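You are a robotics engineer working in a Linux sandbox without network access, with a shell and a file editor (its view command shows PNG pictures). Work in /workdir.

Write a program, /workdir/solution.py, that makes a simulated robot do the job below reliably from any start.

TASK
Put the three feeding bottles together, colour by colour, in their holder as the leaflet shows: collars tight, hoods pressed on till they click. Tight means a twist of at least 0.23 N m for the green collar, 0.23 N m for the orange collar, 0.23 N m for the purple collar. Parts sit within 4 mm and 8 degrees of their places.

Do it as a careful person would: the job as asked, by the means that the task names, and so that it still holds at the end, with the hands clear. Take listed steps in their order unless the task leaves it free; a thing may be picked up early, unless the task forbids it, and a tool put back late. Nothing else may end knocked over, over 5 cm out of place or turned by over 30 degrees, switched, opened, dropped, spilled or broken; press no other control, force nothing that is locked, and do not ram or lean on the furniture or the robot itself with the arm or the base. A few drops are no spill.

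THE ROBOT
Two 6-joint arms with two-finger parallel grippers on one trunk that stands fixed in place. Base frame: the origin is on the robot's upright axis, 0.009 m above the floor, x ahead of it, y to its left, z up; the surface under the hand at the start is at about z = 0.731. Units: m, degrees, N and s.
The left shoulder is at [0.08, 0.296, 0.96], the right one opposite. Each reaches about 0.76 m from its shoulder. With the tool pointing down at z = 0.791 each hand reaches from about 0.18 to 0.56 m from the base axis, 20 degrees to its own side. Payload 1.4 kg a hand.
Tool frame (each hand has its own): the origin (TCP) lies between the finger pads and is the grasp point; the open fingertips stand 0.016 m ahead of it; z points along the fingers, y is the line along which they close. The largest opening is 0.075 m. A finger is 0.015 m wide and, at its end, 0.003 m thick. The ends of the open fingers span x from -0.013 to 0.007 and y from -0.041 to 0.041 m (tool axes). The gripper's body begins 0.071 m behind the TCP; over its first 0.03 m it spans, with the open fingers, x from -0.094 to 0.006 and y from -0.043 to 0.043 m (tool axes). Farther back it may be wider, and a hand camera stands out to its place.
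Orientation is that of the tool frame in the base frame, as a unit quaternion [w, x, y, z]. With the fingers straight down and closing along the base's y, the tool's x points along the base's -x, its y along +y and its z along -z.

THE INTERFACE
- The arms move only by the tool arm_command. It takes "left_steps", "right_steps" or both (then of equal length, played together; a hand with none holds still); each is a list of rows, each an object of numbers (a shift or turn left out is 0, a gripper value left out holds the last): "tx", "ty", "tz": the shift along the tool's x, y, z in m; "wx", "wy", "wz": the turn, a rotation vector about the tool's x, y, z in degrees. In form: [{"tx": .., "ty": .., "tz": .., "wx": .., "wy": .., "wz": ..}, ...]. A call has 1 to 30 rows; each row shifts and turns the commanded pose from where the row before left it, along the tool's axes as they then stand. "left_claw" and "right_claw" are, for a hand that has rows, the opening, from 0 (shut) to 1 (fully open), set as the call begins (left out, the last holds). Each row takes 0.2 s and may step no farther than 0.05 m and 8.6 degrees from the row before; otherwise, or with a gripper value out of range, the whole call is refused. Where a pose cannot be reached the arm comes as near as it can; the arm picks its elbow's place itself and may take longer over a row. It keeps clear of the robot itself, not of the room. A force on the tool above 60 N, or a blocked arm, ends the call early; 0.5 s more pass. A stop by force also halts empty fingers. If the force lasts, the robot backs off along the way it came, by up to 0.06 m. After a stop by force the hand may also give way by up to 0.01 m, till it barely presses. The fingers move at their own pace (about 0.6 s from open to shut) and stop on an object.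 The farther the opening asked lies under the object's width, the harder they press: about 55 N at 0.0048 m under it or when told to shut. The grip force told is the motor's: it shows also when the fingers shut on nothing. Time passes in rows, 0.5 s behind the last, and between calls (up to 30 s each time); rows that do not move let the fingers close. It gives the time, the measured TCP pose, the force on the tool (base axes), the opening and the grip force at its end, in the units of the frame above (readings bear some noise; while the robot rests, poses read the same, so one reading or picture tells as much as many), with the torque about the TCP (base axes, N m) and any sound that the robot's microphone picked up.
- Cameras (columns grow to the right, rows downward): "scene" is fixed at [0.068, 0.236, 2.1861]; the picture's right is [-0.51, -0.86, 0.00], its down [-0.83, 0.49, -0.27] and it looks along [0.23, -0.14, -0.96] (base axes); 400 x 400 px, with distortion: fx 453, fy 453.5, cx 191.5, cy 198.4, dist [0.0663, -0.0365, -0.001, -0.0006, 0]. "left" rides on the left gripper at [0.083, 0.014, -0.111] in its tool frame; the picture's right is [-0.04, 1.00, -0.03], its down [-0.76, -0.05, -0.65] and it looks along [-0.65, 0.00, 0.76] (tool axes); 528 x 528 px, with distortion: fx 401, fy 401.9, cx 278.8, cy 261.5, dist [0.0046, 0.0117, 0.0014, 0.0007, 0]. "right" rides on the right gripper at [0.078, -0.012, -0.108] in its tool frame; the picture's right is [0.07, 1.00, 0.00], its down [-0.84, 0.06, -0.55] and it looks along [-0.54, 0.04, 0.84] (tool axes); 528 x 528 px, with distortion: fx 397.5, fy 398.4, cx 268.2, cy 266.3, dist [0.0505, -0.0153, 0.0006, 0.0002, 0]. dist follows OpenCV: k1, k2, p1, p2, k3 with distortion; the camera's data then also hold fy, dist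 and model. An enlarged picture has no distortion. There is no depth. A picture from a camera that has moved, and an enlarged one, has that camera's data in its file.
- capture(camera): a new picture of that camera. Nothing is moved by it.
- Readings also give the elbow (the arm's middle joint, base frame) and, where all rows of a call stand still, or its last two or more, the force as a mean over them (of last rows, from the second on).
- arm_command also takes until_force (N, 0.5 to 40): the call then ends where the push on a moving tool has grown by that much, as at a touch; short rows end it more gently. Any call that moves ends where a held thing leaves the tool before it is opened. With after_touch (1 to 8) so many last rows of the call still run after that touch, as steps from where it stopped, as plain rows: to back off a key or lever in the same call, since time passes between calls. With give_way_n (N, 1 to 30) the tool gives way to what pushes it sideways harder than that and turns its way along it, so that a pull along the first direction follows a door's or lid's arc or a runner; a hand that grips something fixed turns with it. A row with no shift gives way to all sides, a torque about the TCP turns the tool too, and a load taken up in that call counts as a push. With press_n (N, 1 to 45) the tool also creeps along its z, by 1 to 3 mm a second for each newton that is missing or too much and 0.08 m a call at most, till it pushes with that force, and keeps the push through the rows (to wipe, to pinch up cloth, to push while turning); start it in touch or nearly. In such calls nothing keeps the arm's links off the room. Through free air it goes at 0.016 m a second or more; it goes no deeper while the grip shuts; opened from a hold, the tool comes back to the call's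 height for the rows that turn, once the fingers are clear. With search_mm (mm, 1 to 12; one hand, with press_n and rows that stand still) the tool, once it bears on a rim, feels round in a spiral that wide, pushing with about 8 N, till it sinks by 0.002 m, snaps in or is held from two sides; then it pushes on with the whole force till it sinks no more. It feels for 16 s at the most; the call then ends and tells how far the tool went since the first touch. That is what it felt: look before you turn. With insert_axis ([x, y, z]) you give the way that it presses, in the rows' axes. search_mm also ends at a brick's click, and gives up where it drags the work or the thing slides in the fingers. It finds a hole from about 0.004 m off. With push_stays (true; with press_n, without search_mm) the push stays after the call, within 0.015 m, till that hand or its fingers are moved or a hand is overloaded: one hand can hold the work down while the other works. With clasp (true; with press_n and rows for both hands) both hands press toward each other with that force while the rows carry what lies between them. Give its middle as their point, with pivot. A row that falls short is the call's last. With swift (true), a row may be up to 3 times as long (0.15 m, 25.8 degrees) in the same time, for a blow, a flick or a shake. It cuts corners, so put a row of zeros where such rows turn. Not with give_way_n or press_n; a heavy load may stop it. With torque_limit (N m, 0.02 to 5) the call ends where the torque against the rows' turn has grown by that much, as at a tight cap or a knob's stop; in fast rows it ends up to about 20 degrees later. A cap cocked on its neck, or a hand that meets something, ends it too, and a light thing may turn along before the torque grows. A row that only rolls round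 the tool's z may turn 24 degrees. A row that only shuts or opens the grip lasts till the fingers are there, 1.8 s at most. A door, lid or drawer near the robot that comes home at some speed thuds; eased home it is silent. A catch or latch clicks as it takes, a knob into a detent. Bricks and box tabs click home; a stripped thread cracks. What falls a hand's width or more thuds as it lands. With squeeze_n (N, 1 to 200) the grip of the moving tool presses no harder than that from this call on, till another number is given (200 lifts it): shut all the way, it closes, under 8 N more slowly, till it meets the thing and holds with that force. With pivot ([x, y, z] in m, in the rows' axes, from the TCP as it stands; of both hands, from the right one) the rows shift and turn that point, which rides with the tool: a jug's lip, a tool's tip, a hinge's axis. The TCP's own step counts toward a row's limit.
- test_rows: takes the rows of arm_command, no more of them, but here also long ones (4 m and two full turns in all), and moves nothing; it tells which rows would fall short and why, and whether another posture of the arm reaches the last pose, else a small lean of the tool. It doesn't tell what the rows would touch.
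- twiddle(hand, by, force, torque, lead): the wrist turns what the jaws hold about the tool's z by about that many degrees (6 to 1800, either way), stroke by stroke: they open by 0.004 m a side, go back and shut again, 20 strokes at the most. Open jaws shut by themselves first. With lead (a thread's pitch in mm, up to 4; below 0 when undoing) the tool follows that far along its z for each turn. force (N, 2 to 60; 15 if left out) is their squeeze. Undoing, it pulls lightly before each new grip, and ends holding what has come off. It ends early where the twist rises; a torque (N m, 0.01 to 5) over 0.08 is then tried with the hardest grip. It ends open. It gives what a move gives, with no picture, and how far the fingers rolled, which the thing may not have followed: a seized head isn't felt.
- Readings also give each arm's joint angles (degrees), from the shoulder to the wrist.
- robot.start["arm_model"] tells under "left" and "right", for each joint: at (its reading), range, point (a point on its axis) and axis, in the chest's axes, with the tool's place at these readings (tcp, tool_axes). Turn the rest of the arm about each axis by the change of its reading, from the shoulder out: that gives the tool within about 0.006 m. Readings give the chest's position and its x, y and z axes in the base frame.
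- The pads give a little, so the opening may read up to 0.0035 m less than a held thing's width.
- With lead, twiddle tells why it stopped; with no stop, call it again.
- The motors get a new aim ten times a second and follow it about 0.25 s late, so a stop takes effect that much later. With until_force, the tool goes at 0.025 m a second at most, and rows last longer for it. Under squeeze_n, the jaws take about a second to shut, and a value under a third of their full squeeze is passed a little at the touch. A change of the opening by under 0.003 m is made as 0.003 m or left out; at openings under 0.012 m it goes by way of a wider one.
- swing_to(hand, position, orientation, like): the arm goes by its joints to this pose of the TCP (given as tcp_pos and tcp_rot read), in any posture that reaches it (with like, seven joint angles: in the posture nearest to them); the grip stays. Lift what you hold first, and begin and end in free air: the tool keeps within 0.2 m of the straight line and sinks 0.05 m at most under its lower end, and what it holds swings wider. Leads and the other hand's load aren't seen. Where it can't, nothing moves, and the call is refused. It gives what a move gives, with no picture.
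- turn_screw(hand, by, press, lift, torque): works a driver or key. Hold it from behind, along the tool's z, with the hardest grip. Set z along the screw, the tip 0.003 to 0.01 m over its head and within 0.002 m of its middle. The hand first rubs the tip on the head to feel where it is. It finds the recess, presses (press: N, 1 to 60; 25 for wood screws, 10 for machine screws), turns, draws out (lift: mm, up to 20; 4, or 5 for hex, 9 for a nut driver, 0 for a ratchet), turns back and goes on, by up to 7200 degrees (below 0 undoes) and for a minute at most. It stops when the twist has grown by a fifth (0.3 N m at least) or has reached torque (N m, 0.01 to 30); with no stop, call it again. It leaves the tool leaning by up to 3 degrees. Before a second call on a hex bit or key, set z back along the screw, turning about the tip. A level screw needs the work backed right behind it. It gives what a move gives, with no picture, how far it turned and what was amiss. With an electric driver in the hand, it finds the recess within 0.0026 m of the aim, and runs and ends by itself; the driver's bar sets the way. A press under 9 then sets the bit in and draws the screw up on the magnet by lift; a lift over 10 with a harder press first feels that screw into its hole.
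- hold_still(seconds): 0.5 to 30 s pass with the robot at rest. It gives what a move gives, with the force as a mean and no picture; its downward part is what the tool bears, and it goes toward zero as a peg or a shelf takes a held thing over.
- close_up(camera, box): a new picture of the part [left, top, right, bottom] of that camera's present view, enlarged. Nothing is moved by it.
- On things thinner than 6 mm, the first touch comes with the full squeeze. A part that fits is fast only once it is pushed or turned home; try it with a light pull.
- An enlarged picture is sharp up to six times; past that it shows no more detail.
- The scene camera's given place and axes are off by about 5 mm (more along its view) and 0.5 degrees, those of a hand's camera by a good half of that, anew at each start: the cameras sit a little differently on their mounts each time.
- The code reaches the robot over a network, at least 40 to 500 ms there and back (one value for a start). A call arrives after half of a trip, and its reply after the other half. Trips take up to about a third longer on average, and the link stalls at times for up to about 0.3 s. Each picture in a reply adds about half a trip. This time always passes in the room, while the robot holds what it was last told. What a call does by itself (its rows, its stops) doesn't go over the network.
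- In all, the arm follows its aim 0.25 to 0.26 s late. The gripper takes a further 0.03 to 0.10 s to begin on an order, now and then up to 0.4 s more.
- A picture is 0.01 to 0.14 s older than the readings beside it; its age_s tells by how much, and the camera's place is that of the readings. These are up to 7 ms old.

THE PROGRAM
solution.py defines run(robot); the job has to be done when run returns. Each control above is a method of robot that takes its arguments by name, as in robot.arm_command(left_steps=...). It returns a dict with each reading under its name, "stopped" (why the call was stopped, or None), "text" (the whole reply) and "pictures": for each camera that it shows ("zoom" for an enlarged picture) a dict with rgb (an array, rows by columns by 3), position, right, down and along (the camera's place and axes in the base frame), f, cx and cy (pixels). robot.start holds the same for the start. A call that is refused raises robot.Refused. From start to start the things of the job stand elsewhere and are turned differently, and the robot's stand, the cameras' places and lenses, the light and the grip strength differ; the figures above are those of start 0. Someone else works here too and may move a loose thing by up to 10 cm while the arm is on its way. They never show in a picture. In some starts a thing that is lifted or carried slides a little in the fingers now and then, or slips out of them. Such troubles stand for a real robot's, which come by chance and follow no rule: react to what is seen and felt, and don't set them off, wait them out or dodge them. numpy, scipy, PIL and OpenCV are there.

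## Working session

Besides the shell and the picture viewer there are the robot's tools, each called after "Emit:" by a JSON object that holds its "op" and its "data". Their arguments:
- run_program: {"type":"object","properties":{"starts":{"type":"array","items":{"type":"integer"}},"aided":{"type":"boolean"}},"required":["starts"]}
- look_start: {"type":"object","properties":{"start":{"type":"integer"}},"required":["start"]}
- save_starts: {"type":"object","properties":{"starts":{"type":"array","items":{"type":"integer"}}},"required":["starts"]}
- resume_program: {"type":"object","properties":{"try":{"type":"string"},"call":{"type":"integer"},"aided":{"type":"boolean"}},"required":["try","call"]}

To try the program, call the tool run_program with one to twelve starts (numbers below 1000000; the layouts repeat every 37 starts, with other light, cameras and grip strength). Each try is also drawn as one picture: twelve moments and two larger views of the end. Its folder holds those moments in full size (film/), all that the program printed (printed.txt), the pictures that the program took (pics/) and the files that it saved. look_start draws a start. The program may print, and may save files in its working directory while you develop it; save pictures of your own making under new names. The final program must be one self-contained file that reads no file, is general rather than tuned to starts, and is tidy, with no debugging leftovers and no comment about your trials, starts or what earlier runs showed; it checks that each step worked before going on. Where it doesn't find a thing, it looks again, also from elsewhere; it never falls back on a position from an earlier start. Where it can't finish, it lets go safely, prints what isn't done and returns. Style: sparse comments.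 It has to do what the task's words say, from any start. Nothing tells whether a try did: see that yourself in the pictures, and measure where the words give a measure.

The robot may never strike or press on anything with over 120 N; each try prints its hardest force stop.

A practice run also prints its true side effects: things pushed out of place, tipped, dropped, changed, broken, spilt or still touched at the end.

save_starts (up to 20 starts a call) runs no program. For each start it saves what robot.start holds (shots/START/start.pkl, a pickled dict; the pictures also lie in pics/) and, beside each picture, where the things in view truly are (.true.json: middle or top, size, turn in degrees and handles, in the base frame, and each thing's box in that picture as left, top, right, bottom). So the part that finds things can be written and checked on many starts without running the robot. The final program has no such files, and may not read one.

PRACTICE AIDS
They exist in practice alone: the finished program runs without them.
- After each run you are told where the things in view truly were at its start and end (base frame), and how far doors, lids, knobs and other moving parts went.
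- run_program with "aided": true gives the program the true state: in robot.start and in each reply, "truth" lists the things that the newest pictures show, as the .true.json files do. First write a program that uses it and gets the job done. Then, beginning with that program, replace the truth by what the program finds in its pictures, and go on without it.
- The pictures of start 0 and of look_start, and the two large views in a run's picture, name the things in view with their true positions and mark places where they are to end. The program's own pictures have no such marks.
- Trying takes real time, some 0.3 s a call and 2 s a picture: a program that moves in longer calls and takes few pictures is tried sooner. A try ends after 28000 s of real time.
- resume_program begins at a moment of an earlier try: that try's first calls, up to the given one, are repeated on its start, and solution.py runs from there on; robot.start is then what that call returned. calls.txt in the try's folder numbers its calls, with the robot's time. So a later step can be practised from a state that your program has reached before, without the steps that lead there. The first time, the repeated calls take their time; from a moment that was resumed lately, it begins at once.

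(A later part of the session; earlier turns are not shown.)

```bash
cd /workdir && ls runs/056_start461/pics | grep png | tr '\n' ' '; echo; cat dev/last.py; sed -n 1,5p runs/056_start461/calls.txt; cat src/e_look.py
```

```text
000_left.png 000_right.png 000_scene.png 005_left.png 009_left.png 013_left.png 016_left.png 020_left.png 024_left.png 027_left.png 032_left.png 036_left.png 039_left.png 046_right.png 050_right.png 053_right.png 057_right.png 060_right.png 064_right.png 068_right.png 072_right.png 076_right.png 084_left.png 087_left.png 096_left.png 1002_right.png 1004_right.png 1011_right.png 1028_right.png 1038_right.png 1040_right.png 1044_right.png 1047_right.png 1055_left.png 1058_left.png 1061_left.png 1066_right.png 1069_right.png 1072_right.png 1075_right.png 1078_right.png 1082_right.png 1085_right.png 1089_right.png 109_left.png 1116_right.png 111_left.png 1122_left.png 1124_left.png 1137_left.png 1152_left.png 1154_left.png 1160_right.png 1163_right.png 116_left.png 1171_left.png 1174_left.png 1177_left.png 1182_right.png 1185_right.png 1188_right.png 118_left.png 1191_right.png 1194_right.png 1197_right.png 1200_right.png 1203_right.png 1206_right.png 1209_right.png 1212_right.png 1215_right.png 1218_right.png 1221_right.png 1224_right.png 1227_right.png 1235_left.png 1238_left.png 1241_left.png 1246_right.png 1249_right.png 1252_right.png 1255_right.png 1258_right.png 1261_right.png 1264_right.png 1267_right.png 1270_right.png 1273_right.png 1276_right.png 1279_right.png 1282_right.png 1285_right.png 1288_right.png 1291_right.png 1294_right.png 1298_right.png 129_left.png 1301_right.png 1304_right.png 1307_right.png 1310_right.png 1313_right.png 1316_right.png 1323_left.png 1326_left.png 1329_left.png 1334_right.png 1337_right.png 1340_right.png 1343_right.png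 1346_right.png 1349_right.png 1352_right.png 1355_right.png 1358_right.png 1361_right.png 1364_right.png 1368_right.png 1371_right.png 1374_right.png 1377_right.png 1380_right.png 1383_right.png 1390_left.png 1393_left.png 1396_left.png 1401_right.png 1404_right.png 1407_right.png 1410_right.png 1413_right.png 1416_right.png 1419_right.png 141_left.png 1422_right.png 1425_right.png 1428_right.png 1431_right.png 1434_right.png 1438_right.png 1441_right.png 1444_right.png 1447_right.png 144_left.png 1450_right.png 1453_right.png 1456_right.png 1463_left.png 1466_left.png 1469_left.png 1474_right.png 1477_right.png 1480_right.png 1483_right.png 1486_right.png 1489_right.png 148_left.png 1492_right.png 1495_right.png 1498_right.png 1506_left.png 1509_left.png 150_left.png 1512_left.png 1517_right.png 1520_right.png 1523_right.png 1526_right.png 1529_right.png 1532_right.png 1535_right.png 1538_right.png 1541_right.png 1544_right.png 1547_right.png 1550_right.png 1553_right.png 1558_left.png 1563_right.png 1568_left.png 160_left.png 163_left.png 177_left.png 179_left.png 184_left.png 186_left.png 194_left.png 206_left.png 208_left.png 213_left.png 215_left.png 224_left.png 234_left.png 236_left.png 240_left.png 243_left.png 250_left.png 261_left.png 263_left.png 270_right.png 272_right.png 297_right.png 304_left.png 306_left.png 317_left.png 327_left.png 330_left.png 336_right.png 338_right.png 361_right.png 367_left.png 369_left.png 383_left.png 394_left.png 396_left.png 402_right.png 404_right.png 420_left.png 423_left.png 426_left.png 432_right.png 434_right.png 455_left.png 458_left.png 462_left.png 468_right.png 470_right.png 488_left.png 491_left.png 494_left.png 500_right.png 502_right.png 515_right.png 518_right.png 530_right.png 532_right.png 539_left.png 586_left.png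 590_left.png 594_left.png 596_left.png 602_left.png 625_left.png 635_left.png 637_left.png 641_left.png 794_left.png 798_left.png 802_left.png 804_left.png 814_left.png 838_left.png 847_left.png 849_left.png 855_right.png 989_right.png 995_left.png 
"""last.py n cols size runs...: the last n pictures of each run -> tmp/a.png"""
import sys,glob,os,cv2,numpy as np
n,cols,size=map(int,sys.argv[1:4]); ims=[]
for r in sys.argv[4:]:
    r,_,span=r.partition(':')
    fs=sorted(glob.glob(f'{r}/pics/*.png'),key=lambda f:int(os.path.basename(f).split('_')[0]))
    if span: a,b=map(int,span.split('-')); fs=[f for f in fs if a<=int(os.path.basename(f).split('_')[0])<=b]
    for f in fs[-n:]:
        im=cv2.resize(cv2.imread(f),(size,size),interpolation=cv2.INTER_AREA); cv2.putText(im,r.split('start')[-1]+' '+os.path.basename(f)[:-4],(3,size-6),0,.45,(0,255,255),1); ims.append(im)
ims+=[0*ims[0]]*(-len(ims)%cols)
cv2.imwrite('/workdir/tmp/a.png',np.vstack([np.hstack(ims[i:i+cols]) for i in range(0,len(ims),cols)]))
1 0.8 s swing_to
2 1.6 s swing_to
3 1.8 s test_rows
4 3.8 s arm_command
5 3.9 s capture
# ---------------------------------------------------------------- looking and getting about

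# Bearing, distance and turn of the looks that cover an arm's side of the table.
OUTLOOK = ((0, 0.3, 0), (-40, 0.38, 0), (-5, 0.45, 0), (-10, 0.2, 0), (-45, 0.55, 0), (30, 0.27, 0), (-40, 0.22, 0),
           (15, 0.5, 0), (5, 0.22, 60), (-20, 0.6, 0), (0, 0.42, 45), (-30, 0.45, -45), (25, 0.42, -45),
           (-25, 0.3, 45), (40, 0.45, 0))


class Load:
    """A thing in a hand, and its pose T in the tool frame."""

    def __init__(self, thing, T):
        self.thing, self.T = thing, T


class Cell:
    """The two arms in their surroundings."""

    def __init__(self, robot):
        self.robot, self.world = robot, World()
        self.arms = self.left, self.right = Arm(robot, "left"), Arm(robot, "right")
        self.left.partner, self.right.partner = self.right, self.left
        self.troubles, self.dice = 0, np.random.default_rng(0)
        self.parts = {kind: [Thing(kind, "cream" if kind == "nipple" else c) for c in COLOURS]
                      for kind in ("ring",) + KINDS}
        self.stacks = [[ring] for ring in self.parts["ring"]]

    def whim(self, count=None):
        """A random extra cost, so that a step that has failed is tried in another way."""
        return 2 * max(self.troubles - 1, 0) * self.dice.random(count)

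    def balls(self, arm, T, opening, load=None):
        own = hand_balls(opening)
        if load:
            shape, s = load.thing.shape, self.world.scale
            rim = [(shape.radius * np.cos(a), shape.radius * np.sin(a), z) for a in np.arange(8) * np.pi / 4
                   for z in (0, shape.height / 2)] + [(0, 0, 0)]
            own = np.vstack([own, np.c_[apply(load.T, np.array(rim) * s), np.full(len(rim), 0.002)]])
        X = own[:, :3] @ np.swapaxes(T[..., :3, :3], -1, -2) + T[..., None, :3, 3]
        hand = np.concatenate([X, np.broadcast_to(own[:, 3:], X.shape[:-1] + (1,))], -1)
        return np.concatenate([hand, arm_balls(arm.base, inverse(arm.base, T))], -2)

    def clearance(self, arm, T, opening=OPEN, ignore=(), load=None):
        """The room round the arm; that to the beam under the shoulders counts as the robot reckons it."""
        q = np.median(arm.cal.joints(T).reshape(-1, 6), 0)
        reckoned = self.balls(arm, T @ inv(arm.cal.tool(q)) @ arm.tcp(q), opening, load)
        return np.minimum(gaps(self.world, self.balls(arm, T, opening, load), ignore),
                          box_gap(reckoned[..., :3], *BEAM) - reckoned[..., 3]).min(-1)

    def routes(self, arm, goal):
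        """Joint paths to a posture, the direct one first, then over higher and nearer ways."""
        def lifted(q, up, back):
            for share in (1, 0.7, 0.4, 0.2):
                T = arm.tcp(q)
                T[:3, 3] += share * (UP * up - back * np.r_[np.cos(q[0]), np.sin(q[0]), 0])
                via = inverse(arm.base, T)
                if slack(via) > -12 * DEG:
                    return np.clip(via, LOW, HIGH)
            return q

        yield arm.eased(arm.aim, goal)
        for up, back in ((0.04, 0), (0.08, 0.01), (0.12, 0.03), (0.1, 0.1), (0.18, 0.08), (0.24, 0.14)):
            stops = [arm.aim, lifted(arm.aim, up, back), lifted(goal, up, back), goal]
            yield [q for a, b in zip(stops, stops[1:]) for q in arm.eased(a, b)]

    def go(self, arm, T, opening=None):
        """Takes the tool through free air to the true pose T."""
        rated = []
        for path in self.routes(arm, np.clip(arm.cal.joints(T) - arm.droop, LOW - SPARE, HIGH + SPARE)):
            poses = np.array([arm.cal.tool(q) for q in path])
            gap = self.clearance(arm, poses, max(opening or 0, arm.opening), load=arm.load)
            ends = [gap[i] - 0.003 + 0.15 * np.linalg.norm(poses[:, :2, 3] - poses[i, :2, 3], axis=1) for i in (0, -1)]
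            spare = (gap - np.minimum(np.minimum(*ends), 0.03)).min()
            if spare >= 0 and arm.allowed(path):
                return arm.travel(path, opening=opening)
            if spare < 0 < gap[2:].min(initial=1):
                rated.append((spare, path))
        for _, path in sorted(rated, key=lambda r: -r[0]):
            if arm.allowed(path):
                log('tight route', _)  #DEV
                return arm.travel(path, opening=opening)
        raise Trouble(f"no free way for the {arm.name} arm")

    def park(self, arm):
        heading = arm.side * 35 * DEG
        T = pose(arm.base + rot(UP * heading) @ [0.24, 0, 0.06], attitude(heading, 10 * DEG))
        if np.linalg.norm(arm.tool[:3, 3] - T[:3, 3]) > 0.05:
            self.go(arm, T)

    def snap(self, arm):
        view = View(self.world, arm.cal, self.robot.capture(camera=arm.name)["pictures"][arm.name], arm.opening,
                    arm.load)
        if arm.opening > 0.07 and len(arm.cal.tips) < 12:
            arm.cal.note_fingertips(*view.picture.fingertips(arm.cal.given_mount, arm.opening))
        return view

    def look(self, arm, reach=10):
        world, view = self.world, self.snap(arm)
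        world.register(view, reach)
        if world.surveyed:
            seen = {t.place for t in view.matches}
            groups = [[t for t in world.things if t.place is place]
                      for place in dict.fromkeys(t.place for t in view.missed) if place not in seen]
            if sum(world.recapture(view, group) for group in groups):
                world.register(view, reach)
            del world.views[world.surveyed:-24]
        arm.read, arm.play = view.read, view.play.x
        show(view)  #DEV
        return view

    def viewpoint(self, arm, point, distance, turn=0, tilt=15, roll=0):
        """A tool pose whose camera shows the point, as near to the wished distance and attitude as can be."""
        bearing = np.arctan2(*(point - arm.base)[1::-1])
        wishes = np.array([(d, a, b, c) for d in (1, 0.85, 0.7, 1.25, 1.6) for a in range(-90, 91, 15)
                           for b in range(-15, 51, 5) for c in {roll, roll / 2, 0}])
        mount = arm.cal.mount
        sight = mount[:3, :3] @ unit(np.array([0, -0.3, 1]))
        T = np.array([pose(point, attitude(bearing + a * DEG, b * DEG, c * DEG))
                      @ pose(-mount[:3, 3] - sight * d * distance) for d, a, b, c in wishes])
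        low = (self.balls(arm, T, OPEN) @ [0, 0, 1, -1]).min(-1) - self.world.height(TRAY)
        ok = (slack(arm.cal.joints(T)) > 2 * DEG) & (self.clearance(arm, T, load=arm.load) > 0.035)
        far = np.hypot(T[:, 0, 3], T[:, 1, 3]) > 0.5
        ok &= low > (np.where(far, 0.31, 0.2) if self.world.bench is None else 0.15)
        if not ok.any():
            raise Trouble(f"the {arm.name} camera can't be brought to look there")
        cost = (((wishes - [1, turn, tilt, roll]) / [0.15, 30, 15, 40]) ** 2).sum(1)
        return T[np.argmin(np.where(ok, cost, np.inf))]

    def visit(self, arm, *wish, **more):
        try:
            self.go(arm, self.viewpoint(arm, *wish, **more), None if arm.load else OPEN)
        except Trouble as trouble:
            log('visit', trouble)  #DEV
            return False
        return True

    def lost(self, things):
        return [t for t in things if t not in self.world.things]

    def sightings(self, view, things):
        found = []
        for thing in {str(t): t for t in things}.values():
            level = HOLDER if thing.kind == "ring" else TRAY
            found += [(thing, view, match, level) for match in self.world.sweep(view, thing, thing.colour, level)]
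        return found

    def adopt(self, sightings, things):
        """Enters the likeliest sighting of each lost thing into the map."""
        world = self.world
        spots = [v.standing(t.shape, apply(m.T, t.shape.middle), level)[:3, 3] for t, v, m, level in sightings]
        support = [match.quality + 0.04 * min(3, sum(str(t) == str(like) and flat(p, spot) < 0.02 and m.quality > 0.58
                                                     for (t, _, m, _), p in zip(sightings, spots)))
                   for (like, _, match, _), spot in zip(sightings, spots)]
        used = []
        for i in np.argsort(support)[::-1]:
            like, view, match, level = sightings[i]
            thing = next((t for t in self.lost(things) if str(t) == str(like)), None)
            apart = all(flat(t.p, spots[i]) > 0.8 * (t.shape.radius + like.shape.radius) for t in world.things)
            if thing and apart and support[i] > 0.73 and self.within_reach(spots[i]) and not view.explains(like, match):
                world.put(thing, pose(spots[i]), level, 1.0)
                view.matches[thing] = match
                used.append(i)
                log('adopt', thing, thing.p, match.quality, support[i])  #DEV
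        sightings[:] = [s for i, s in enumerate(sightings) if i not in used]
        world.adjust(3, 5)
        return bool(used)

    def unseen(self, views, centre, spread):
        """The place about a centre of which the views have shown least."""
        offsets = np.mgrid[-3:3:25j, -3:3:25j].reshape(2, -1).T
        grid = np.c_[centre[:2] + offsets * spread, np.full(len(offsets), self.world.height(TRAY) + 0.02)]
        chance = np.exp(-0.5 * (offsets ** 2).sum(1)) * self.within_reach(grid)
        for view in views:
            chance *= np.where(view.shows(grid), 0.2, 1)
        return grid[np.argmax(gaussian_filter(chance.reshape(25, 25), 0.15 / spread, mode="constant"))]

    def within_reach(self, points):
        near = np.min([np.linalg.norm((points - arm.base)[..., :2], axis=-1) for arm in self.arms], 0) < 0.72
        return near & (points[..., 0] > 0.12) & (leaflet_gap(self.world, points) > -0.04)

    def outlook(self, arm, things, views):
        """Where to look next, and from which side: all over the arm's side, and beside the like of what is missing."""
        for i, (bearing, far, turn) in enumerate(OUTLOOK):
            point = arm.base + rot(UP * bearing * arm.side * DEG) @ [far, 0, 0]
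            yield np.r_[point[:2], self.world.height(TRAY)], turn
            for kind in sorted({t.kind for t in self.lost(things)}) * (i % 2):
                fellows = [t.p for t in self.world.things if t.kind == kind]
                if fellows and self.lost(self.parts[kind]):
                    yield self.unseen(views, np.mean(fellows, 0), 0.08), 30 * (i % 3 - 1)

    def scan(self, arm, things):
        """Looks about till each of the things has been seen from two places."""
        world, views, sightings = self.world, [], []
        for point, turn in self.outlook(arm, things, views):
            unsure = [t for t in things if sum(t in v.matches for v in views) < 2]
            if not self.lost(things):
                if not unsure:
                    return
                point, turn = unsure[0].middle, 30 * (len(views) % 3 - 1)
            if not self.visit(arm, point, 0.45 if self.lost(things) else 0.35, turn, 0):
                continue
            views.append(self.look(arm, 16 if any(v.matches for v in world.views if v.cal is arm.cal) else 40))
            for thing in world.things:
                if sum((thing in v.missed) - (thing in v.matches) for v in world.views) >= 0:
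                    log('doubt', thing)  #DEV
                    world.forget(thing)
            sightings += self.sightings(views[-1], self.lost(things))
            if self.adopt(sightings, things):
                for view in views:
                    world.register(view, 16)
            if not self.lost(self.parts["ring"]):
                centre = self.parts["ring"][1].p
                world.bench = pose(centre, rot(UP * 0.7 * np.arctan2(centre[1], centre[0])))

    def guess(self, things):
        """Supposes what hasn't been found yet to be among its like, so that the search for it starts there."""
        for thing in self.lost(things):
            fellows = [t.p for t in self.world.things if t.kind == thing.kind]
            if not fellows:
                raise Trouble(f"no {thing.kind} can be found")
            thing.place = Unknown(np.mean(fellows, 0), [1.0] * 3)

    def calibrate(self, arm, things):
        """Looks at known things in very different postures, which brings out the arm's errors."""
        wishes = ((0.3, 45, 20, 0), (0.28, -45, 25, 0), (0.26, 0, 5, -60), (0.28, 0, 10, 60), (0.25, 0, 40, 0))
        for wish, group in zip(wishes, [things] * 3 + [self.parts["ring"]] * 2):
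            if self.visit(arm, np.mean([t.middle for t in group], 0), *wish):
                self.look(arm, 16)
        for view in [v for v in self.world.views if v.cal is arm.cal]:
            self.world.register(view)

    def survey(self):
        world, parts = self.world, self.parts
        for arm in self.arms:
            arm.anchor()
        for arm, things in zip(self.arms, (parts["bottle"] + parts["nipple"], parts["collar"] + parts["hood"])):
            self.park(arm.partner)
            self.scan(arm, parts["ring"] + things)
            self.guess(parts["ring"] + parts["bottle"] + parts["nipple"] + things)
            self.calibrate(arm, things)
        if self.lost(parts["ring"]):
            raise Trouble("the holder can't be found")
        rows = {kind: np.mean([t.p for t in parts[kind]], 0) for kind in KINDS}
        left, right = (np.median([t.p for t in parts[kind]], 0) for kind in ("nipple", "collar"))
        world.bench = pose(parts["ring"][1].p, rot(UP * np.arctan2(right[0] - left[0], left[1] - right[1])))
        self.aisle = (left + right) / 2
        self.tray_places = [(rows["bottle"] + rows["nipple"]) / 2, (rows["collar"] + rows["hood"]) / 2, *rows.values()]
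        world.surveyed = len(world.views)

    def sight(self, arm, things):
        """Whether one of the things is seen in its place, from here or else from farther off."""
        if any(t in self.world.views[-1].matches for t in things):
            return True
        back = arm.tool
        seen = self.visit(arm, things[-1].middle, 0.26) and set(things) & set(self.look(arm).matches)
        if seen:
            self.go(arm, back)
        return bool(seen)

    def viewer(self, point):
        """The free arm that is best placed to look at a point; the other one makes way."""
        arm = min(self.arms, key=lambda a: bool(a.load) + abs(flat(point, a.base) - 0.35))
        self.park(arm.partner)
        return arm

    def likeliest(self, view, thing, T, riders):
        """The best match for a thing near a pose, also if it leans or is upside down."""
        shape, middle = thing.shape, apply(T, thing.shape.middle)
        others = [(rider, view.seen(pose(UP * rise) @ T)) for rider, rise in riders] + view.others()

        def tried(lean, toward):
            guess = view.seen(turned(T, T[:3, :3] @ rot(UP * toward * DEG) @ [lean * DEG, 0, 0], middle))
            match = view.picture.find(shape, thing.colour, guess, 50, others, 0.15)
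            return view.picture.fit(shape, thing.colour, match.T, others, 0.15)

        best = tried(0, 0)
        if best.quality < 0.8 and thing.kind != "ring":
            leans = [(lean, a) for lean, step in ((18, 60), (38, 45), (180, 360)) for a in range(0, 360, step)]
            rival = max((tried(*lean) for lean in leans), key=lambda m: m.quality * min(1, m.shown / 0.5))
            best = rival if rival.quality > best.quality + 0.12 else best
        return best

    def examine(self, arm, thing, T, riders):
        """Checks a sighting from close by and enters the thing into the map if it holds."""
        world, shape, sights = self.world, thing.shape, []
        for turn, tilt in np.roll([(-40, 10), (40, 10), (0, 35), (0, -5)], -max(self.troubles - 1, 0), 0):
            if len(sights) == 2 or not self.visit(arm, apply(T, shape.middle), 0.24, turn, tilt):
                continue
            view = self.look(arm)
            match = self.likeliest(view, thing, T, riders)
            log('examine', thing, match.quality, match.shown, view.placed(match.T)[:3, 3], view.placed(match.T)[:3, 2])  #DEV
            if match.quality > 0.55 and match.shown > 0.25:
                sights.append((view, match))
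                T = view.placed(match.T)
            elif match.shown > 0.6 and match.quality < 0.4 and not sights:
                break
        if len(sights) < 2:
            return False
        (view, weaker), (other, better) = sorted(sights, key=lambda s: s[1].quality)
        again = self.likeliest(view, thing, other.placed(better.T), riders)
        if again.quality > weaker.quality:
            sights = [(view, again), (other, better)]
        twin = all(m.quality < 0.65 and v.explains(thing, m, 0.7) for v, m in sights)
        axis = unit(sum(v.placed(m.T)[:3, 2] * m.shown for v, m in sights))
        world.put(thing, pose(T[:3, 3], np.eye(3) if axis[2] > np.cos(5 * DEG) else rot(swing(UP, axis))), None, 0.02)
        for view, match in sights:
            own = view.placed(match.T)[:3, :3]
            match.X = match.X @ (thing.R.T @ rot(swing(own[:, 2], thing.R[:, 2])) @ own).T
            view.matches[thing] = match
        world.adjust(3, 5)
        log('examined', thing, thing.p, thing.R[:, 2], [m.miss for _, m in sights], (thing.p[2] - world.height(TRAY)) * 1000); brief(thing.kind[-6:])  #DEV
        twin |= any(np.linalg.norm(t.middle - thing.middle) < 0.02 for t in world.things
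                    if t is not thing and (t.colour == thing.colour or t.kind in ("hood", "bottle", CLOSED)))
        aloft = thing.middle[2] - shape.depth(thing.R) - world.height(TRAY)
        propped = any(flat(t.middle, thing.middle) < 0.065 for t in world.things if t is not thing)
        if twin or max(m.miss for _, m in sights) > 2 or not -0.015 < aloft < (0.16 if propped else 0.015):
            world.forget(thing)
            return False
        level = min((TRAY, TABLE, HOLDER), key=lambda z: abs(world.height(z) - thing.p[2]))
        if thing.R[2, 2] == 1 and abs(world.height(level) - thing.p[2]) < 0.003:
            thing.level = level
        return True

    def hunt(self, thing, riders=()):
        """Searches for a thing that has been moved or has fallen, outward from where it last was."""
        world, last = self.world, np.r_[thing.middle[:2], self.world.height(TRAY) + 0.03]
        perched = any(flat(last, stack[0].p) < 0.03 for stack in self.stacks)
        if perched and self.examine(self.viewer(last), thing, thing.T, riders):
            return
        fallen = [rot(UP * a * DEG) @ rot([0, thing.lying * DEG, 0]) for a in range(0, 360, 30)] + [rot([0, np.pi, 0])]
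        level, postures = (HOLDER, [[np.eye(3)]]) if thing.kind == "ring" else (TRAY, [[np.eye(3)], fallen])
        views = []
        for i in range(16):
            point = self.unseen(views, last, 0.03 + 0.01 * i) if i else last
            arm = self.viewer(point)
            if not self.visit(arm, point, 0.36, (0, 50, -50)[i % 3], -10 * (i % 4 > 0)):
                continue
            view = self.look(arm)
            views.append(view)
            for attitudes in postures:
                for key in (thing.colour, None):
                    matches = world.sweep(view, thing, key, level, attitudes, riders)
                    log('hunt', thing, len(attitudes), key, [(round(float(m.quality), 2), view.placed(m.T)[:3, 3]) for m in matches])  #DEV
                    poses = [view.placed(match.T) for match in sorted(matches, key=lambda m: -m.quality)]
                    if any(self.examine(arm, thing, T, riders) for T in poses[:2] if self.within_reach(T[:3, 3])):
                        return
            brief(thing.kind[-6:])  #DEV
        raise Trouble(f"the {thing} can't be found")
```

```bash
cd /workdir && python3 dev/last.py 20 4 480 runs/056_start461:402-518; awk '$1>=398 && $1<=520' runs/056_start461/calls.txt | tr '\n' ';'; ls runs/056_start461 runs/056_start461/film
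```

```text
398 893.8 s test_rows;399 898.0 s arm_command;400 898.2 s test_rows;401 901.7 s arm_command;402 901.8 s capture;403 902.8 s test_rows;404 904.2 s arm_command;405 904.3 s capture;406 905.8 s test_rows;407 907.2 s arm_command;408 907.3 s capture;409 908.6 s test_rows;410 913.3 s arm_command;411 913.4 s test_rows;412 917.6 s arm_command;413 920.8 s arm_command;414 920.9 s capture;415 925.3 s arm_command;416 925.4 s capture;417 928.6 s arm_command;418 930.2 s arm_command;419 933.4 s arm_command;420 936.2 s arm_command;421 939.0 s arm_command;422 940.3 s arm_command;423 946.1 s arm_command;424 947.1 s arm_command;425 948.3 s arm_command;426 949.5 s arm_command;427 950.7 s arm_command;428 954.4 s arm_command;429 954.5 s test_rows;430 958.8 s arm_command;431 959.0 s test_rows;432 962.4 s arm_command;433 962.5 s capture;434 963.5 s test_rows;435 964.9 s arm_command;436 965.0 s capture;437 966.0 s test_rows;438 967.5 s arm_command;439 967.5 s capture;440 969.3 s test_rows;441 973.9 s arm_command;442 974.0 s test_rows;443 978.2 s arm_command;444 981.4 s arm_command;445 981.5 s capture;446 985.7 s arm_command;447 985.8 s capture;448 987.4 s arm_command;449 990.6 s arm_command;450 993.5 s arm_command;451 996.3 s arm_command;452 999.1 s arm_command;453 1000.3 s arm_command;454 1002.0 s arm_command;455 1005.4 s arm_command;456 1005.5 s test_rows;457 1009.2 s arm_command;458 1012.4 s arm_command;459 1012.5 s capture;460 1013.6 s test_rows;461 1015.2 s arm_command;462 1015.3 s capture;463 1016.1 s test_rows;464 1017.9 s arm_command;465 1021.5 s arm_command;466 1024.3 s arm_command;467 1027.1 s arm_command;468 1031.3 s arm_command;469 1036.4 s arm_command;470 1039.6 s arm_command;471 1044.0 s arm_command;472 1045.6 s arm_command;473 1048.7 s arm_command;474 1048.8 s capture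;475 1052.9 s arm_command;476 1053.0 s capture;477 1053.9 s test_rows;478 1058.9 s arm_command;479 1059.0 s test_rows;480 1063.0 s arm_command;481 1066.2 s arm_command;482 1066.3 s capture;483 1073.6 s arm_command;484 1077.8 s arm_command;485 1080.6 s arm_command;486 1083.5 s arm_command;487 1086.3 s arm_command;488 1088.0 s arm_command;489 1092.6 s arm_command;490 1094.0 s arm_command;491 1097.3 s arm_command;492 1098.5 s arm_command;493 1104.3 s arm_command;494 1107.1 s arm_command;495 1108.8 s arm_command;496 1113.5 s arm_command;497 1115.1 s arm_command;498 1118.3 s arm_command;499 1119.5 s arm_command;500 1125.3 s arm_command;501 1128.2 s arm_command;502 1131.0 s arm_command;503 1133.8 s arm_command;504 1136.6 s arm_command;505 1139.4 s arm_command;506 1141.1 s arm_command;507 1146.0 s arm_command;508 1147.4 s arm_command;509 1150.6 s arm_command;510 1151.8 s arm_command;511 1157.7 s arm_command;512 1160.5 s arm_command;513 1163.3 s arm_command;514 1166.1 s arm_command;515 1167.8 s arm_command;516 1172.7 s arm_command;517 1174.1 s arm_command;518 1177.3 s arm_command;519 1178.5 s arm_command;520 1184.3 s arm_command;runs/056_start461:
calls.txt
film
film.png
pics
printed.txt
solution.py

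runs/056_start461/film:
00_0s.png
01_76s.png
02_166s.png
03_342s.png
04_661s.png
05_906s.png
06_1115s.png
07_1522s.png
08_2080s.png
09_2565s.png
10_3003s.png
11_3490s.png
```

View /workdir/tmp/a.png

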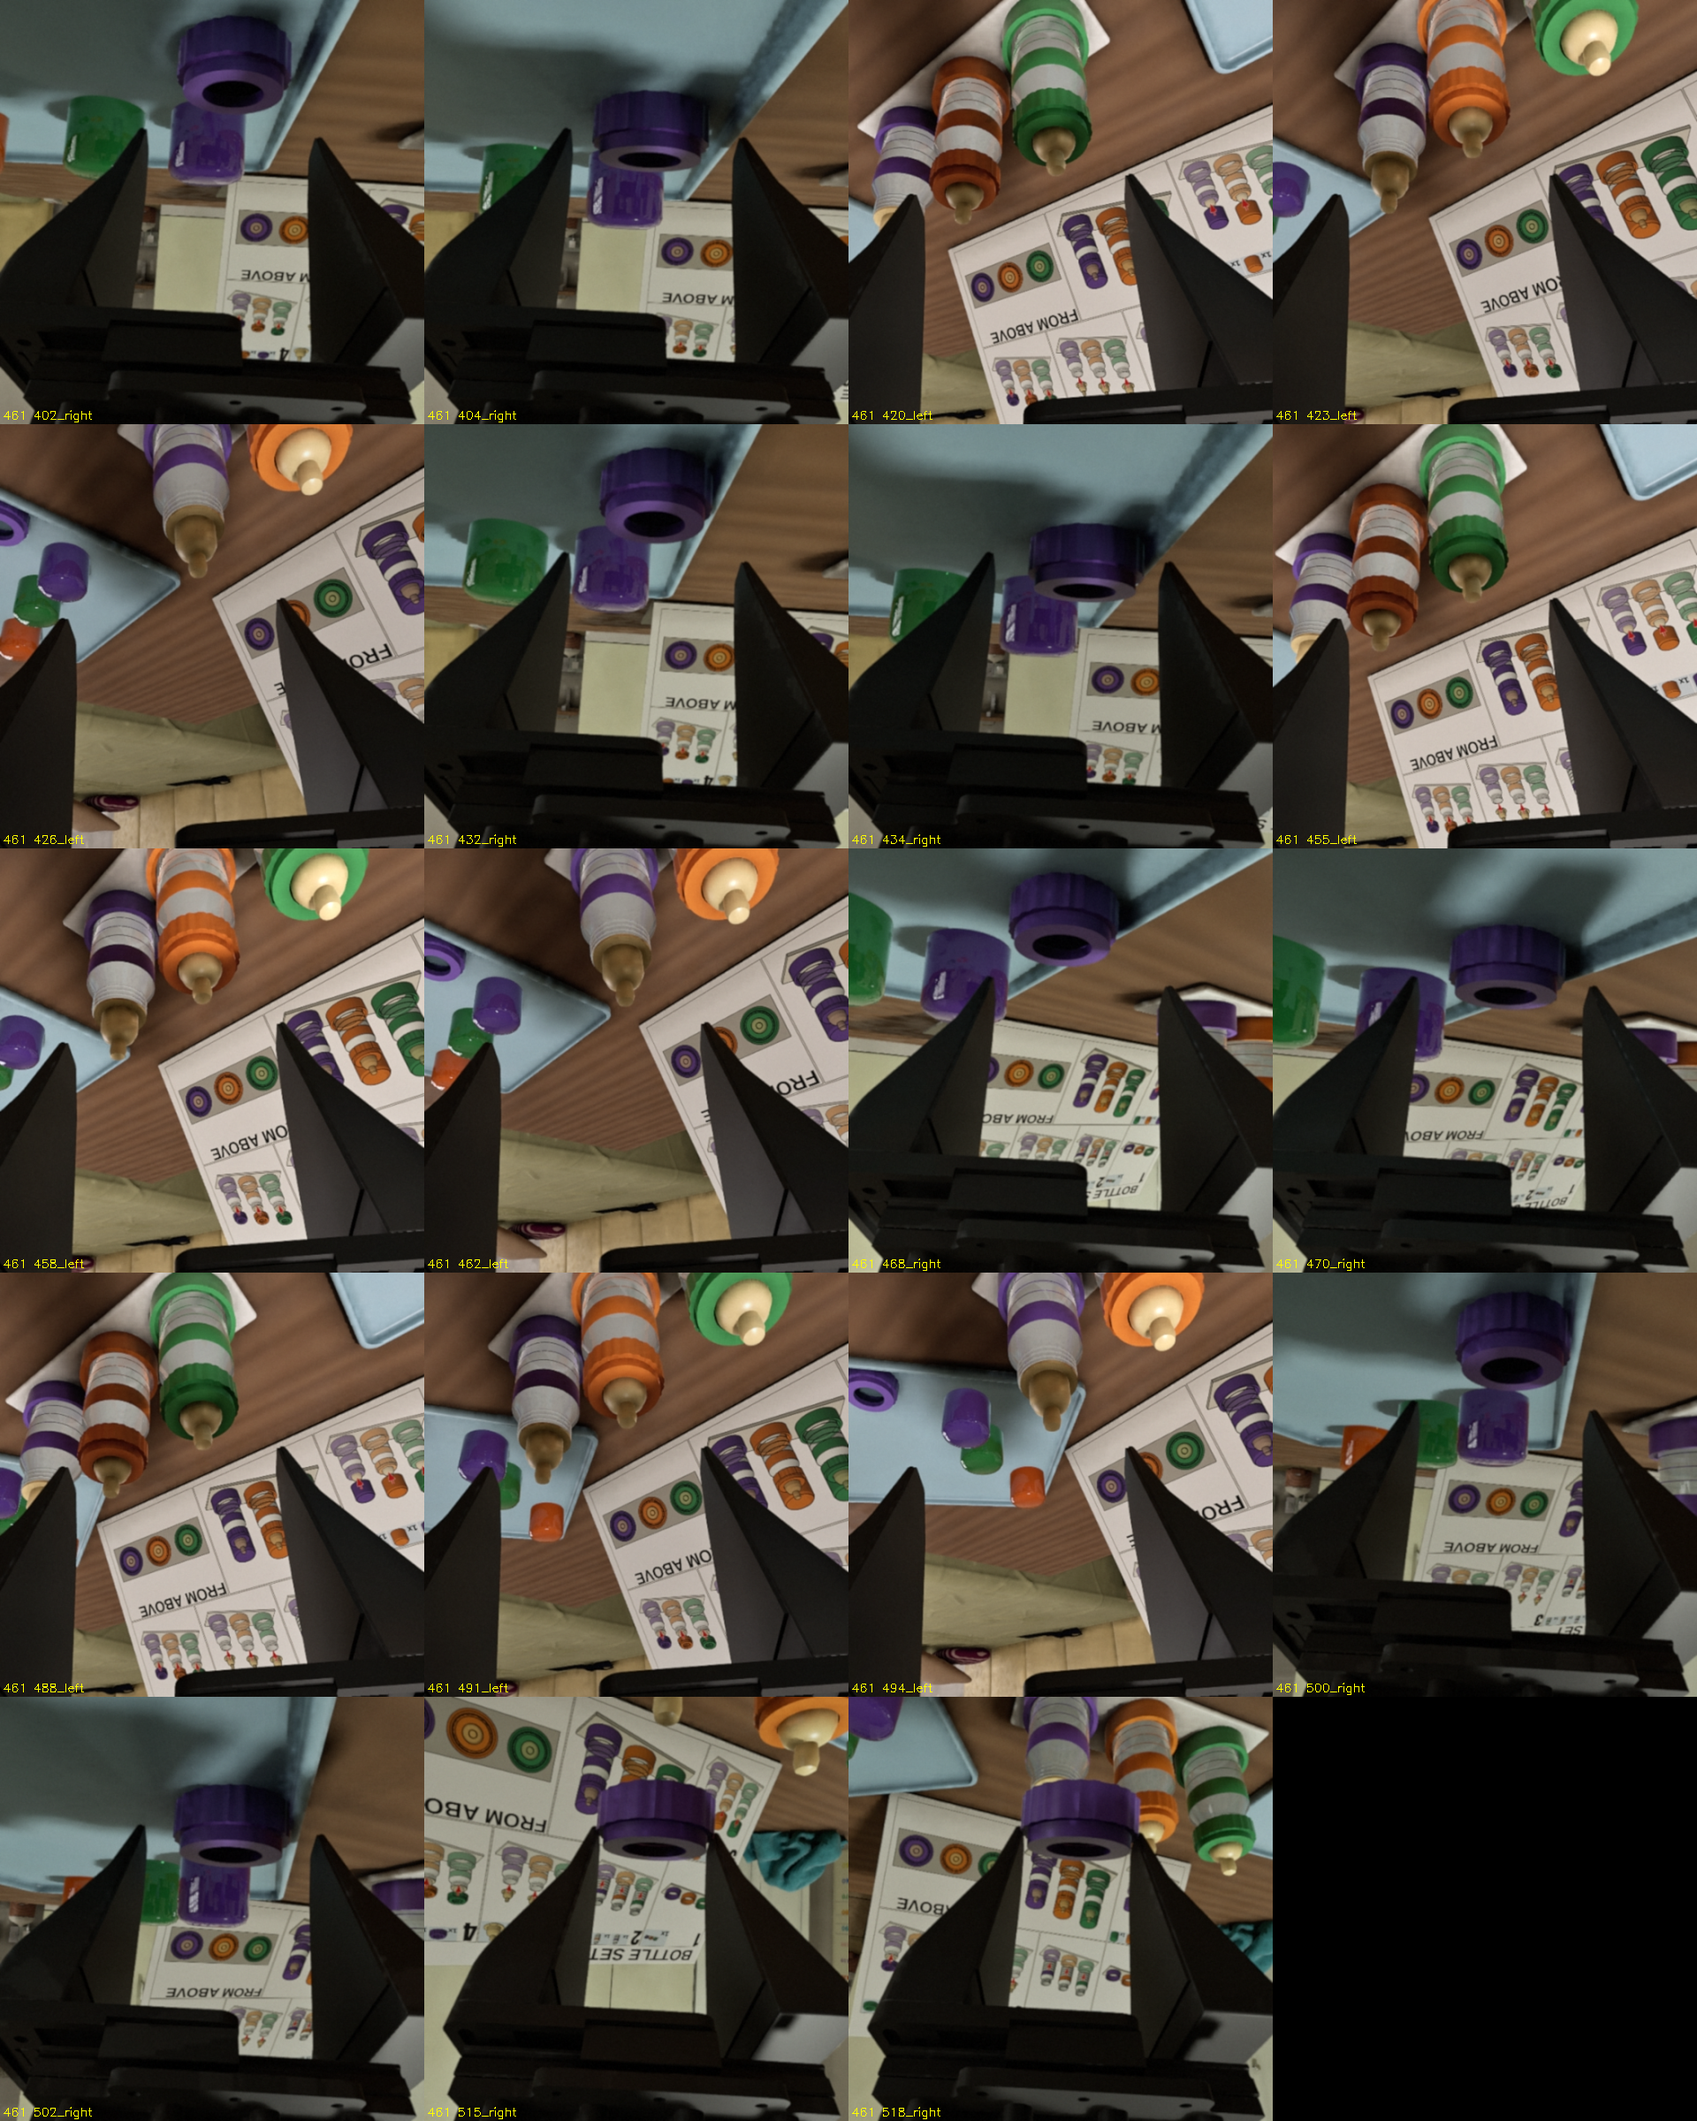

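```bash
cd /workdir && cat build.sh; cat tmp/x389.py; ls dev; cat dev/dev*.py 2>/dev/null | head -150; grep -n "collar" src/b_vision.py src/a_geometry.py src/c_world.py
```

```text
#!/bin/bash
# ./build.sh final | dev [experiment.py]
cd /workdir
if [ "$1" = final ]; then cat src/*.py | grep -v '#DEV' > solution.py
else cat src/*.py dev/hooks.py $2 > solution.py; fi
python3 -m py_compile solution.py
cat src/*.py dev/hooks.py > tmp/sol_toy.py
def experiment(robot):
    job = restore('/workdir/runs/053_start389/ck_272_trouble.pkl')
    job.troubles = 1
    for i in range(4):
        try:
            job.recover()
            while min(map(stage, job.stacks)) < 2:
                job.install(min(job.stacks, key=stage))
            break
        except Trouble as t:
            print(t); log('TROUBLE', t); job.troubles += 1
    job.finish()
ba0.py
chk.py
cling.py
col.py
drift.py
e1.py
e2.py
e3.py
e4.py
edge_stats.py
err0.py
err1.py
err2.py
err3.py
fr.py
fric.py
hm.py
hooks.py
hv.py
kin.py
last.py
lay.py
laypic.py
lib.py
log.txt
m.py
meet.py
meet2.py
mont.py
mv.py
nq.py
off.py
plan_all.py
pm.py
rel.py
sim.py
stats.py
stiff.py
stiff2.py
t1.py
t10.py
t4.py
t5.py
t6.py
t7.py
t8.py
t9.py
toy.py
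tr.py
tw.py
vis0.py
wb.py
x1.py
src/b_vision.py:82:    "collar": Shape([(22, 0), (24.2, 0), (24.2, 14.4), (21.5, 14.4), (21.5, 20), (13.3, 20), (13.3, 15), (20, 15),
src/a_geometry.py:1:"""Assembles three feeding bottles in their holder: bottles, nipples, collars, hoods."""
src/a_geometry.py:15:KINDS = ("bottle", "nipple", "collar", "hood")
```

```bash
cd /workdir && cat dev/hooks.py; cat dev/lay.py | head -40; ls shots | tr '\n' ' '
```

```text
import pickle, time, io, os, traceback
np.set_printoptions(precision=3, suppress=True, linewidth=220)
_LOG = open('log.txt', 'w'); _R = None
def log(*a):
    print(f'[{_R.n} {_R.clock}]', *[round(float(x), 4) if isinstance(x, (float, np.floating)) else (np.round(x, 1) if isinstance(x, np.ndarray) and np.abs(x).max() > 5 else np.round(x, 2) if isinstance(x, np.ndarray) and (len(x) != 3 or np.abs(x).max() > 1) else x) for x in a], file=_LOG, flush=True)
class Rec:
    def __init__(s, robot):
        s.r, s.n, s.clock, s.calls, s.start, s.Refused = robot, 0, 0, [], robot.start, robot.Refused
        s.truth = robot.start.get('truth'); s.n0 = 0
    def __getattr__(s, name):
        def call(**k):
            s.n += 1
            try: r = getattr(s.r, name)(**k)
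            except s.Refused as e:
                log('REFUSED', name, e); s.calls.append((name, k, e.args)); raise
            s.clock = r.get('clock', s.clock); s.truth = r.get('truth') or s.truth
            s.calls.append((name, k, {**r, 'pictures': {c: {**p, 'rgb': None} for c, p in r['pictures'].items()}}))
            extra = [l for l in r['text'].split('\n') if l and not l.startswith(('left_', 'right_', 'chest', 'clock', 'taken', 'stops so far')) and 'joints allow' not in l and 'of its own' not in l]
            if (extra or r['stopped']) and (name != 'test_rows' or 'short' in r['text']): log('>>', name, r['stopped'], extra)
            return r
        return call
def show(view):
    view.n = _R.n
    log('view', ' '.join(f'{t.colour[0]}{t.kind[0]}:{m.quality:.2f}' + (f'/{m.miss:.1f}' if t in view.matches else f'!{m.shown:.1f}') for t, m in view.fits.items()), view.play.x / DEG)
def st(arm, tag, T=None):
    t = arm.tool
    log(tag, *(('err', (t[:3, 3] - T[:3, 3]) * 1000, np.round(rotvec(t[:3, :3] @ T[:3, :3].T) / DEG, 1)) if T is not None else ()), 'gap %.3f' % np.linalg.norm((arm.tcp(arm.aim) - arm.tcp(arm.read))[:3, 3]), 'F', arm.force, 'M', arm.moment, 'open', round(arm.opening * 1000, 1), arm.reply[arm.name + '_finger_force'])
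def brief(*names):
    out = []
    for x in _R.truth or []:
        if any(n in x['name'] for n in names): out.append(f"{x['name'].split()[-1]} {x['centre'][:2]} z{x['foot_top_z'][0]} yaw{x['yaw']} tilt{x['tilt']} ")
    if out: log('   T', *out)
_KEPT = []
def keep(cell, arm, thing, T):
    _KEPT.append((_R.n, thing.kind, thing.colour, T, arm.cal.mount, cell.world.scale, np.median(arm.cal.casts[:12], 0), arm.tool)); brief(thing.kind if thing.kind == 'nipple' else thing.colour + (' feed' if thing.kind == 'bottle' else ' ' + thing.kind))
def truths():
    out = []
    for x in _R.truth or []:
        n = x['name'].split(); c = np.array(x['centre'])
        if n[-1] == 'holder':
            a = np.radians(x['yaw']); out += [('ring', col, c + k * .078 * x['size'][0] / .232 * np.array([np.cos(a), np.sin(a), 0]), x) for k, col in zip((-1, 0, 1), COLOURS)]
        else: out.append((n[-1], n[0].replace('silicone', 'cream'), c, x))
    return out
def report(cell):
    w = cell.world; log('scale*232', w.scale * 232, [x['size'][0] for k, c, p, x in truths() if k == 'ring'][:1], 'tray z', w.height(TRAY), 'views', len(w.views), [len(v.matches) for v in w.views])
    for a in cell.arms:
        x = a.cal.error.x; log(a.name, 'off', x[:6] / DEG, 'base', x[6:9] * 1000, x[9:12] / DEG, 'sag', x[12:14] / DEG, 'mount', x[14:17] * 1000, x[17:] / DEG, 'tips', len(a.cal.tips), a.cal.error.prior[14:17] * 1000, np.std(a.cal.tips, 0) * 1000)
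    for t in w.things:
        ms = [v.matches[t] for v in w.views if t in v.matches]
        log(t, t.middle, len(ms), np.median([m.quality for m in ms] or [0]), np.median([m.miss for m in ms] or [0]))
class _P(pickle.Pickler):
    def persistent_id(s, o):
        if o is _R: return 'robot'
        if isinstance(o, type) and globals().get(o.__name__) is o and o.__module__ == __name__: return 'class ' + o.__name__
        if isinstance(o, Shape): return 'shape ' + [k for k, v in SHAPES.items() if v is o][0]
class _U(pickle.Unpickler):
    def persistent_load(s, i):
        return _R if i == 'robot' else globals()[i[6:]] if i[0] == 'c' else SHAPES[i[6:]]
def checkpoint(cell, tag):
    for v in cell.world.views[:-1]: v.picture.rgb = v.picture.free = None
    _P(open(f'ck_{_R.n}_{tag}.pkl', 'wb')).dump((cell, _R.n)); log('CHECKPOINT', tag)
def restore(path):
    cell, _R.n = _U(open(path, 'rb')).load(); _R.n0 = _R.n
    if 'Job' in globals(): cell.__class__ = Job
    for a in cell.arms:
        a.cal.__dict__.setdefault('casts', [])
        if not hasattr(a, 'sent'): a.note(_R.start); a.anchor(); a.droop = np.array([0, .1, .1, .1, 0, 0]) * DEG
    return cell
_run = run
def run(robot):
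    global _R
    _R = Rec(robot); t0 = time.process_time()
    try: (experiment if 'experiment' in globals() else _run)(_R)
    except Exception: log(traceback.format_exc()); print('CRASH')
    finally:
        log('cpu', time.process_time() - t0)
        pickle.dump(_KEPT, open('kept.pkl', 'wb'))
        pickle.dump((robot.start, _R.n0, _R.calls), open('calls.pkl', 'wb'))
def rewind(arm, run, ck, call):
    calls = pickle.load(open(f'/workdir/runs/{run}/calls.pkl', 'rb'))[2]
    D = np.eye(4)
    for n, k, r in calls[call:ck]:
        for row in k.get(arm.name + '_steps', []) * (n == 'arm_command'):
            v = np.array([row[c] for c in ('tx', 'ty', 'tz', 'wx', 'wy', 'wz')]); D = D @ pose(v[:3], rot(v[3:] * DEG))
    arm.sent = arm.sent @ inv(D); arm.aim = inverse(arm.base, arm.sent); arm.note(_R.start)
import json,numpy as np
for s in range(37):
    T={x['name']:x for f in ('scene','left','right') for x in json.load(open(f'/workdir/shots/{s}/pics/000_{f}.true.json'))['things']}
    if 'bottle holder' not in T: print(s,'-'); continue
    x=T['bottle holder']; a=np.radians(x['yaw']); c=np.array(x['centre'][:2])
    R=[c+k*.078*x['size'][0]/.232*np.array([np.cos(a),np.sin(a)]) for k in (-1,0,1)]
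    L=np.array([np.linalg.norm(r-[.06,.3]) for r in R]); Rr=np.array([np.linalg.norm(r-[.06,-.3]) for r in R])
    print(s,c,int(x['yaw']),'Lmax %.2f Rmax %.2f nearer max %.2f'%(L.max(),Rr.max(),np.minimum(L,Rr).max()),[k for k in T if not any(w in k for w in('bottle','nipple','collar','hood'))])
0 1 10 11 12 13 14 15 16 17 18 19 2 20 21 22 23 24 25 26 27 28 29 3 30 31 32 33 34 35 36 4 5 6 7 8 9 
```

```bash
cd /workdir && cat dev/cling.py; grep -h "\] release" runs/*/log.txt | awk '{k=$5; if ($5=="closed") {k="closed"; a=$8; q=$7} else {a=$7; q=$6}; if (a<0) a=-a; n[k]++; if (a>6 && q>0.45) c[k]++} END {for (k in n) print k, n[k], c[k]}'; grep -h "gripped right" runs/*/printed.txt | sort | uniq -c; grep -l "collar wasn't gripped" runs/*/printed.txt; sed -n '/def put/,/def mount/p;/def loosen/,/^$/p' src/c_world.py
```

```text
import pickle,sys,numpy as np,collections
cnt=collections.Counter()
for run in sys.argv[1:]:
    try: st,n0,calls=pickle.load(open(f'{run}/calls.pkl','rb'))
    except Exception as e: continue
    prev=None
    for i,(n,k,r) in enumerate(calls,n0+1):
        if not isinstance(r,dict) or 'left_tcp_pos' not in r: continue
        if prev and n=='arm_command' and r.get('truth') and prev.get('truth'):
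            for a in('left','right'):
                w0,w1=prev[a+'_gripper_width'],r[a+'_gripper_width']
                if prev[a+'_finger_force']>4 and w1>w0+0.008 and w0>0.005:
                    kind='nip' if w0<0.03 else 'bot' if w0<0.042 else 'col'
                    p=np.array(r[a+'_tcp_pos'])
                    best=0;nm=''
                    for x in r['truth']:
                        if np.linalg.norm(np.array(x['centre'])[:2]-p[:2])<0.04:
                            d=min([np.linalg.norm((np.array(x['centre'])-y['centre'])[:2]) for y in prev['truth'] if y['name']==x['name']] or [0])
                            if d>=best: best,nm=d,x['name']
                    if nm:
                        cnt[kind]+=1
                        if best>0.0035: print(run[-11:],i,a,nm,round(best*1000,1),round(w0*1000,1),prev[a+'_finger_force'],round(p[2],3))
        prev=r
print(cnt)
0.6941 1 
0.7292 1 
0.8794 1 
0.7081 1 
0.7529 1 
0.915 1 
0.7297 1 
0.2688 1 
0.7758 1 
0.8142 1 
0.8831 1 
0.8818 1 
0.9859 1 
0.8833 1 
0.7988 1 
0.9873 1 
0.2954 1 
0.8375 1 
0.2513 1 
0.2495 1 
0.7812 1 
0.937 1 
0.6293 1 
0.2957 1 
0.64 1 
0.4401 1 
0.7581 1 
0.726 1 
0.2285 1 
0.7583 1 
0.7817 1 
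0.7356 1 
0.9014 1 
0.7604 1 
0.81 1 
0.7584 1 
0.7605 1 
0.8871 1 
0.9458 2 
0.7588 1 
0.8435 1 
0.8209 1 
0.9723 1 
0.9476 1 
0.9035 1 
0.8451 1 
0.2095 1 
0.8452 1 
0.9512 1 
0.6602 1 
0.5758 1 
0.7856 1 
0.8703 1 
0.9516 1 
0.769 1 
0.9282 1 
0.8017 1 
0.9499 1 
0.9532 1 
0.7875 1 
0.9286 1 
0.3177 1 
0.8034 1 
0.7877 1 
0.807 1 
0.9749 1 
0.8262 1 
0.3653 1 
0.8477 1 
0.8264 1 
0.7225 1 
0.611 1 
0.7895 1 
0.7014 1 
0.7682 2 
0.8268 1 
0.2634 1 
0.8531 1 
0.7686 1 
0.7246 1 
0.7473 1 
0.8058 1 
0.8974 1 
0.9099 1 
0.8308 1 
0.8763 1 
0.848 1 
0.9349 1 
0.6666 1 
0.6893 1 
0.9363 1 
0.8091 1 
bottle 224 
0.8079 1 
0.8326 1 
0.7729 1 
0.7742 1 
0.8327 2 
0.8094 1 
0.9594 1 
0.8328 1 
0.9615 1 
0.8556 1 
0.8783 1 
0.8116 1 
0.7519 1 
0.904 1 
0.9598 1 
0.8118 1 
0.3737 1 
0.8787 1 
0.231 1 
0.8789 1 
0.7538 1 
0.2469 1 
0.8611 1 
0.7766 1 
0.8613 1 
0.7769 1 
0.8594 1 
0.928 1 
0.6498 1 
0.9442 1 
0.8846 1 
closed 179 
0.7788 1 
0.8861 1 
0.9673 1 
0.6537 1 
0.6077 1 
0.7825 1 
0.6092 1 
0.7614 1 
0.9025 2 
0.8441 1 
0.9028 1 
0.96 1 
0.7405 1 
0.8672 1 
0.757 1 
0.7847 1 
0.8219 1 
0.7173 1 
0.298 1 
0.8447 1 
0.8234 1 
0.9046 1 
0.773 1 
0.8676 1 
0.8022 1 
0.9048 1 
0.2602 1 
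0.7652 1 
hood 176 
0.8692 1 
0.9291 1 
0.7881 1 
0.9064 1 
0.9292 1 
0.2799 1 
0.9526 1 
0.8254 1 
0.7656 1 
0.8041 1 
0.1775 1 
0.9294 1 
0.8483 1 
0.6846 1 
0.8257 1 
0.8719 1 
0.8732 1 
0.8272 1 
0.604 1 
0.7233 1 
0.7007 1 
0.819 1 
collar 359 
0.7462 1 
0.4038 1 
0.7925 1 
0.9089 1 
0.7712 1 
0.2169 1 
0.9564 1 
0.8292 1 
0.3897 1 
0.2431 1 
0.7929 1 
0.6656 1 
0.9126 1 
0.2185 1 
0.379 1 
0.6885 1 
0.7029 1 
0.8069 1 
0.8082 1 
0.8544 1 
0.7505 1 
0.9818 1 
0.6674 1 
0.8772 1 
0.872 1 
0.8774 1 
0.7509 1 
0.9146 1 
0.7048 1 
0.8334 1 
0.8121 1 
0.9609 1 
0.9161 1 
0.8337 1 
0.9623 1 
      3 the green collar wasn't gripped right; looking again
      1 the nipple wasn't gripped right
      4 the nipple wasn't gripped right; looking again
      2 the orange collar wasn't gripped right; looking again
      3 the purple bottle wasn't gripped right; looking again
     17 the purple collar wasn't gripped right; looking again
runs/044_start0/printed.txt
runs/044_start1/printed.txt
runs/044_start34/printed.txt
runs/044_start35/printed.txt
runs/048_start181/printed.txt
runs/049_start181/printed.txt
runs/052_start389/printed.txt
runs/056_start461/printed.txt
    def put(self, thing, T, level=None, spread=0.002):
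        self.remove(thing)
        thing.place, thing.rise, thing.level = Unknown(T[:3, 3], [spread] * 3), 0.0, level
        thing.R = T[:3, :3] if level is None else np.eye(3)
        self.things.append(thing)

    def mount(self, thing, ring, rise):
    def loosen(self, things):
        """Frees things that may have shifted a little from the views so far."""
        for place in dict.fromkeys(t.place for t in things):
            fresh = Unknown(place.x, [0.003] * 3)
            for thing in [t for t in self.things if t.place is place]:
                self.remove(thing)
                thing.place = fresh
                self.things.append(thing)
```

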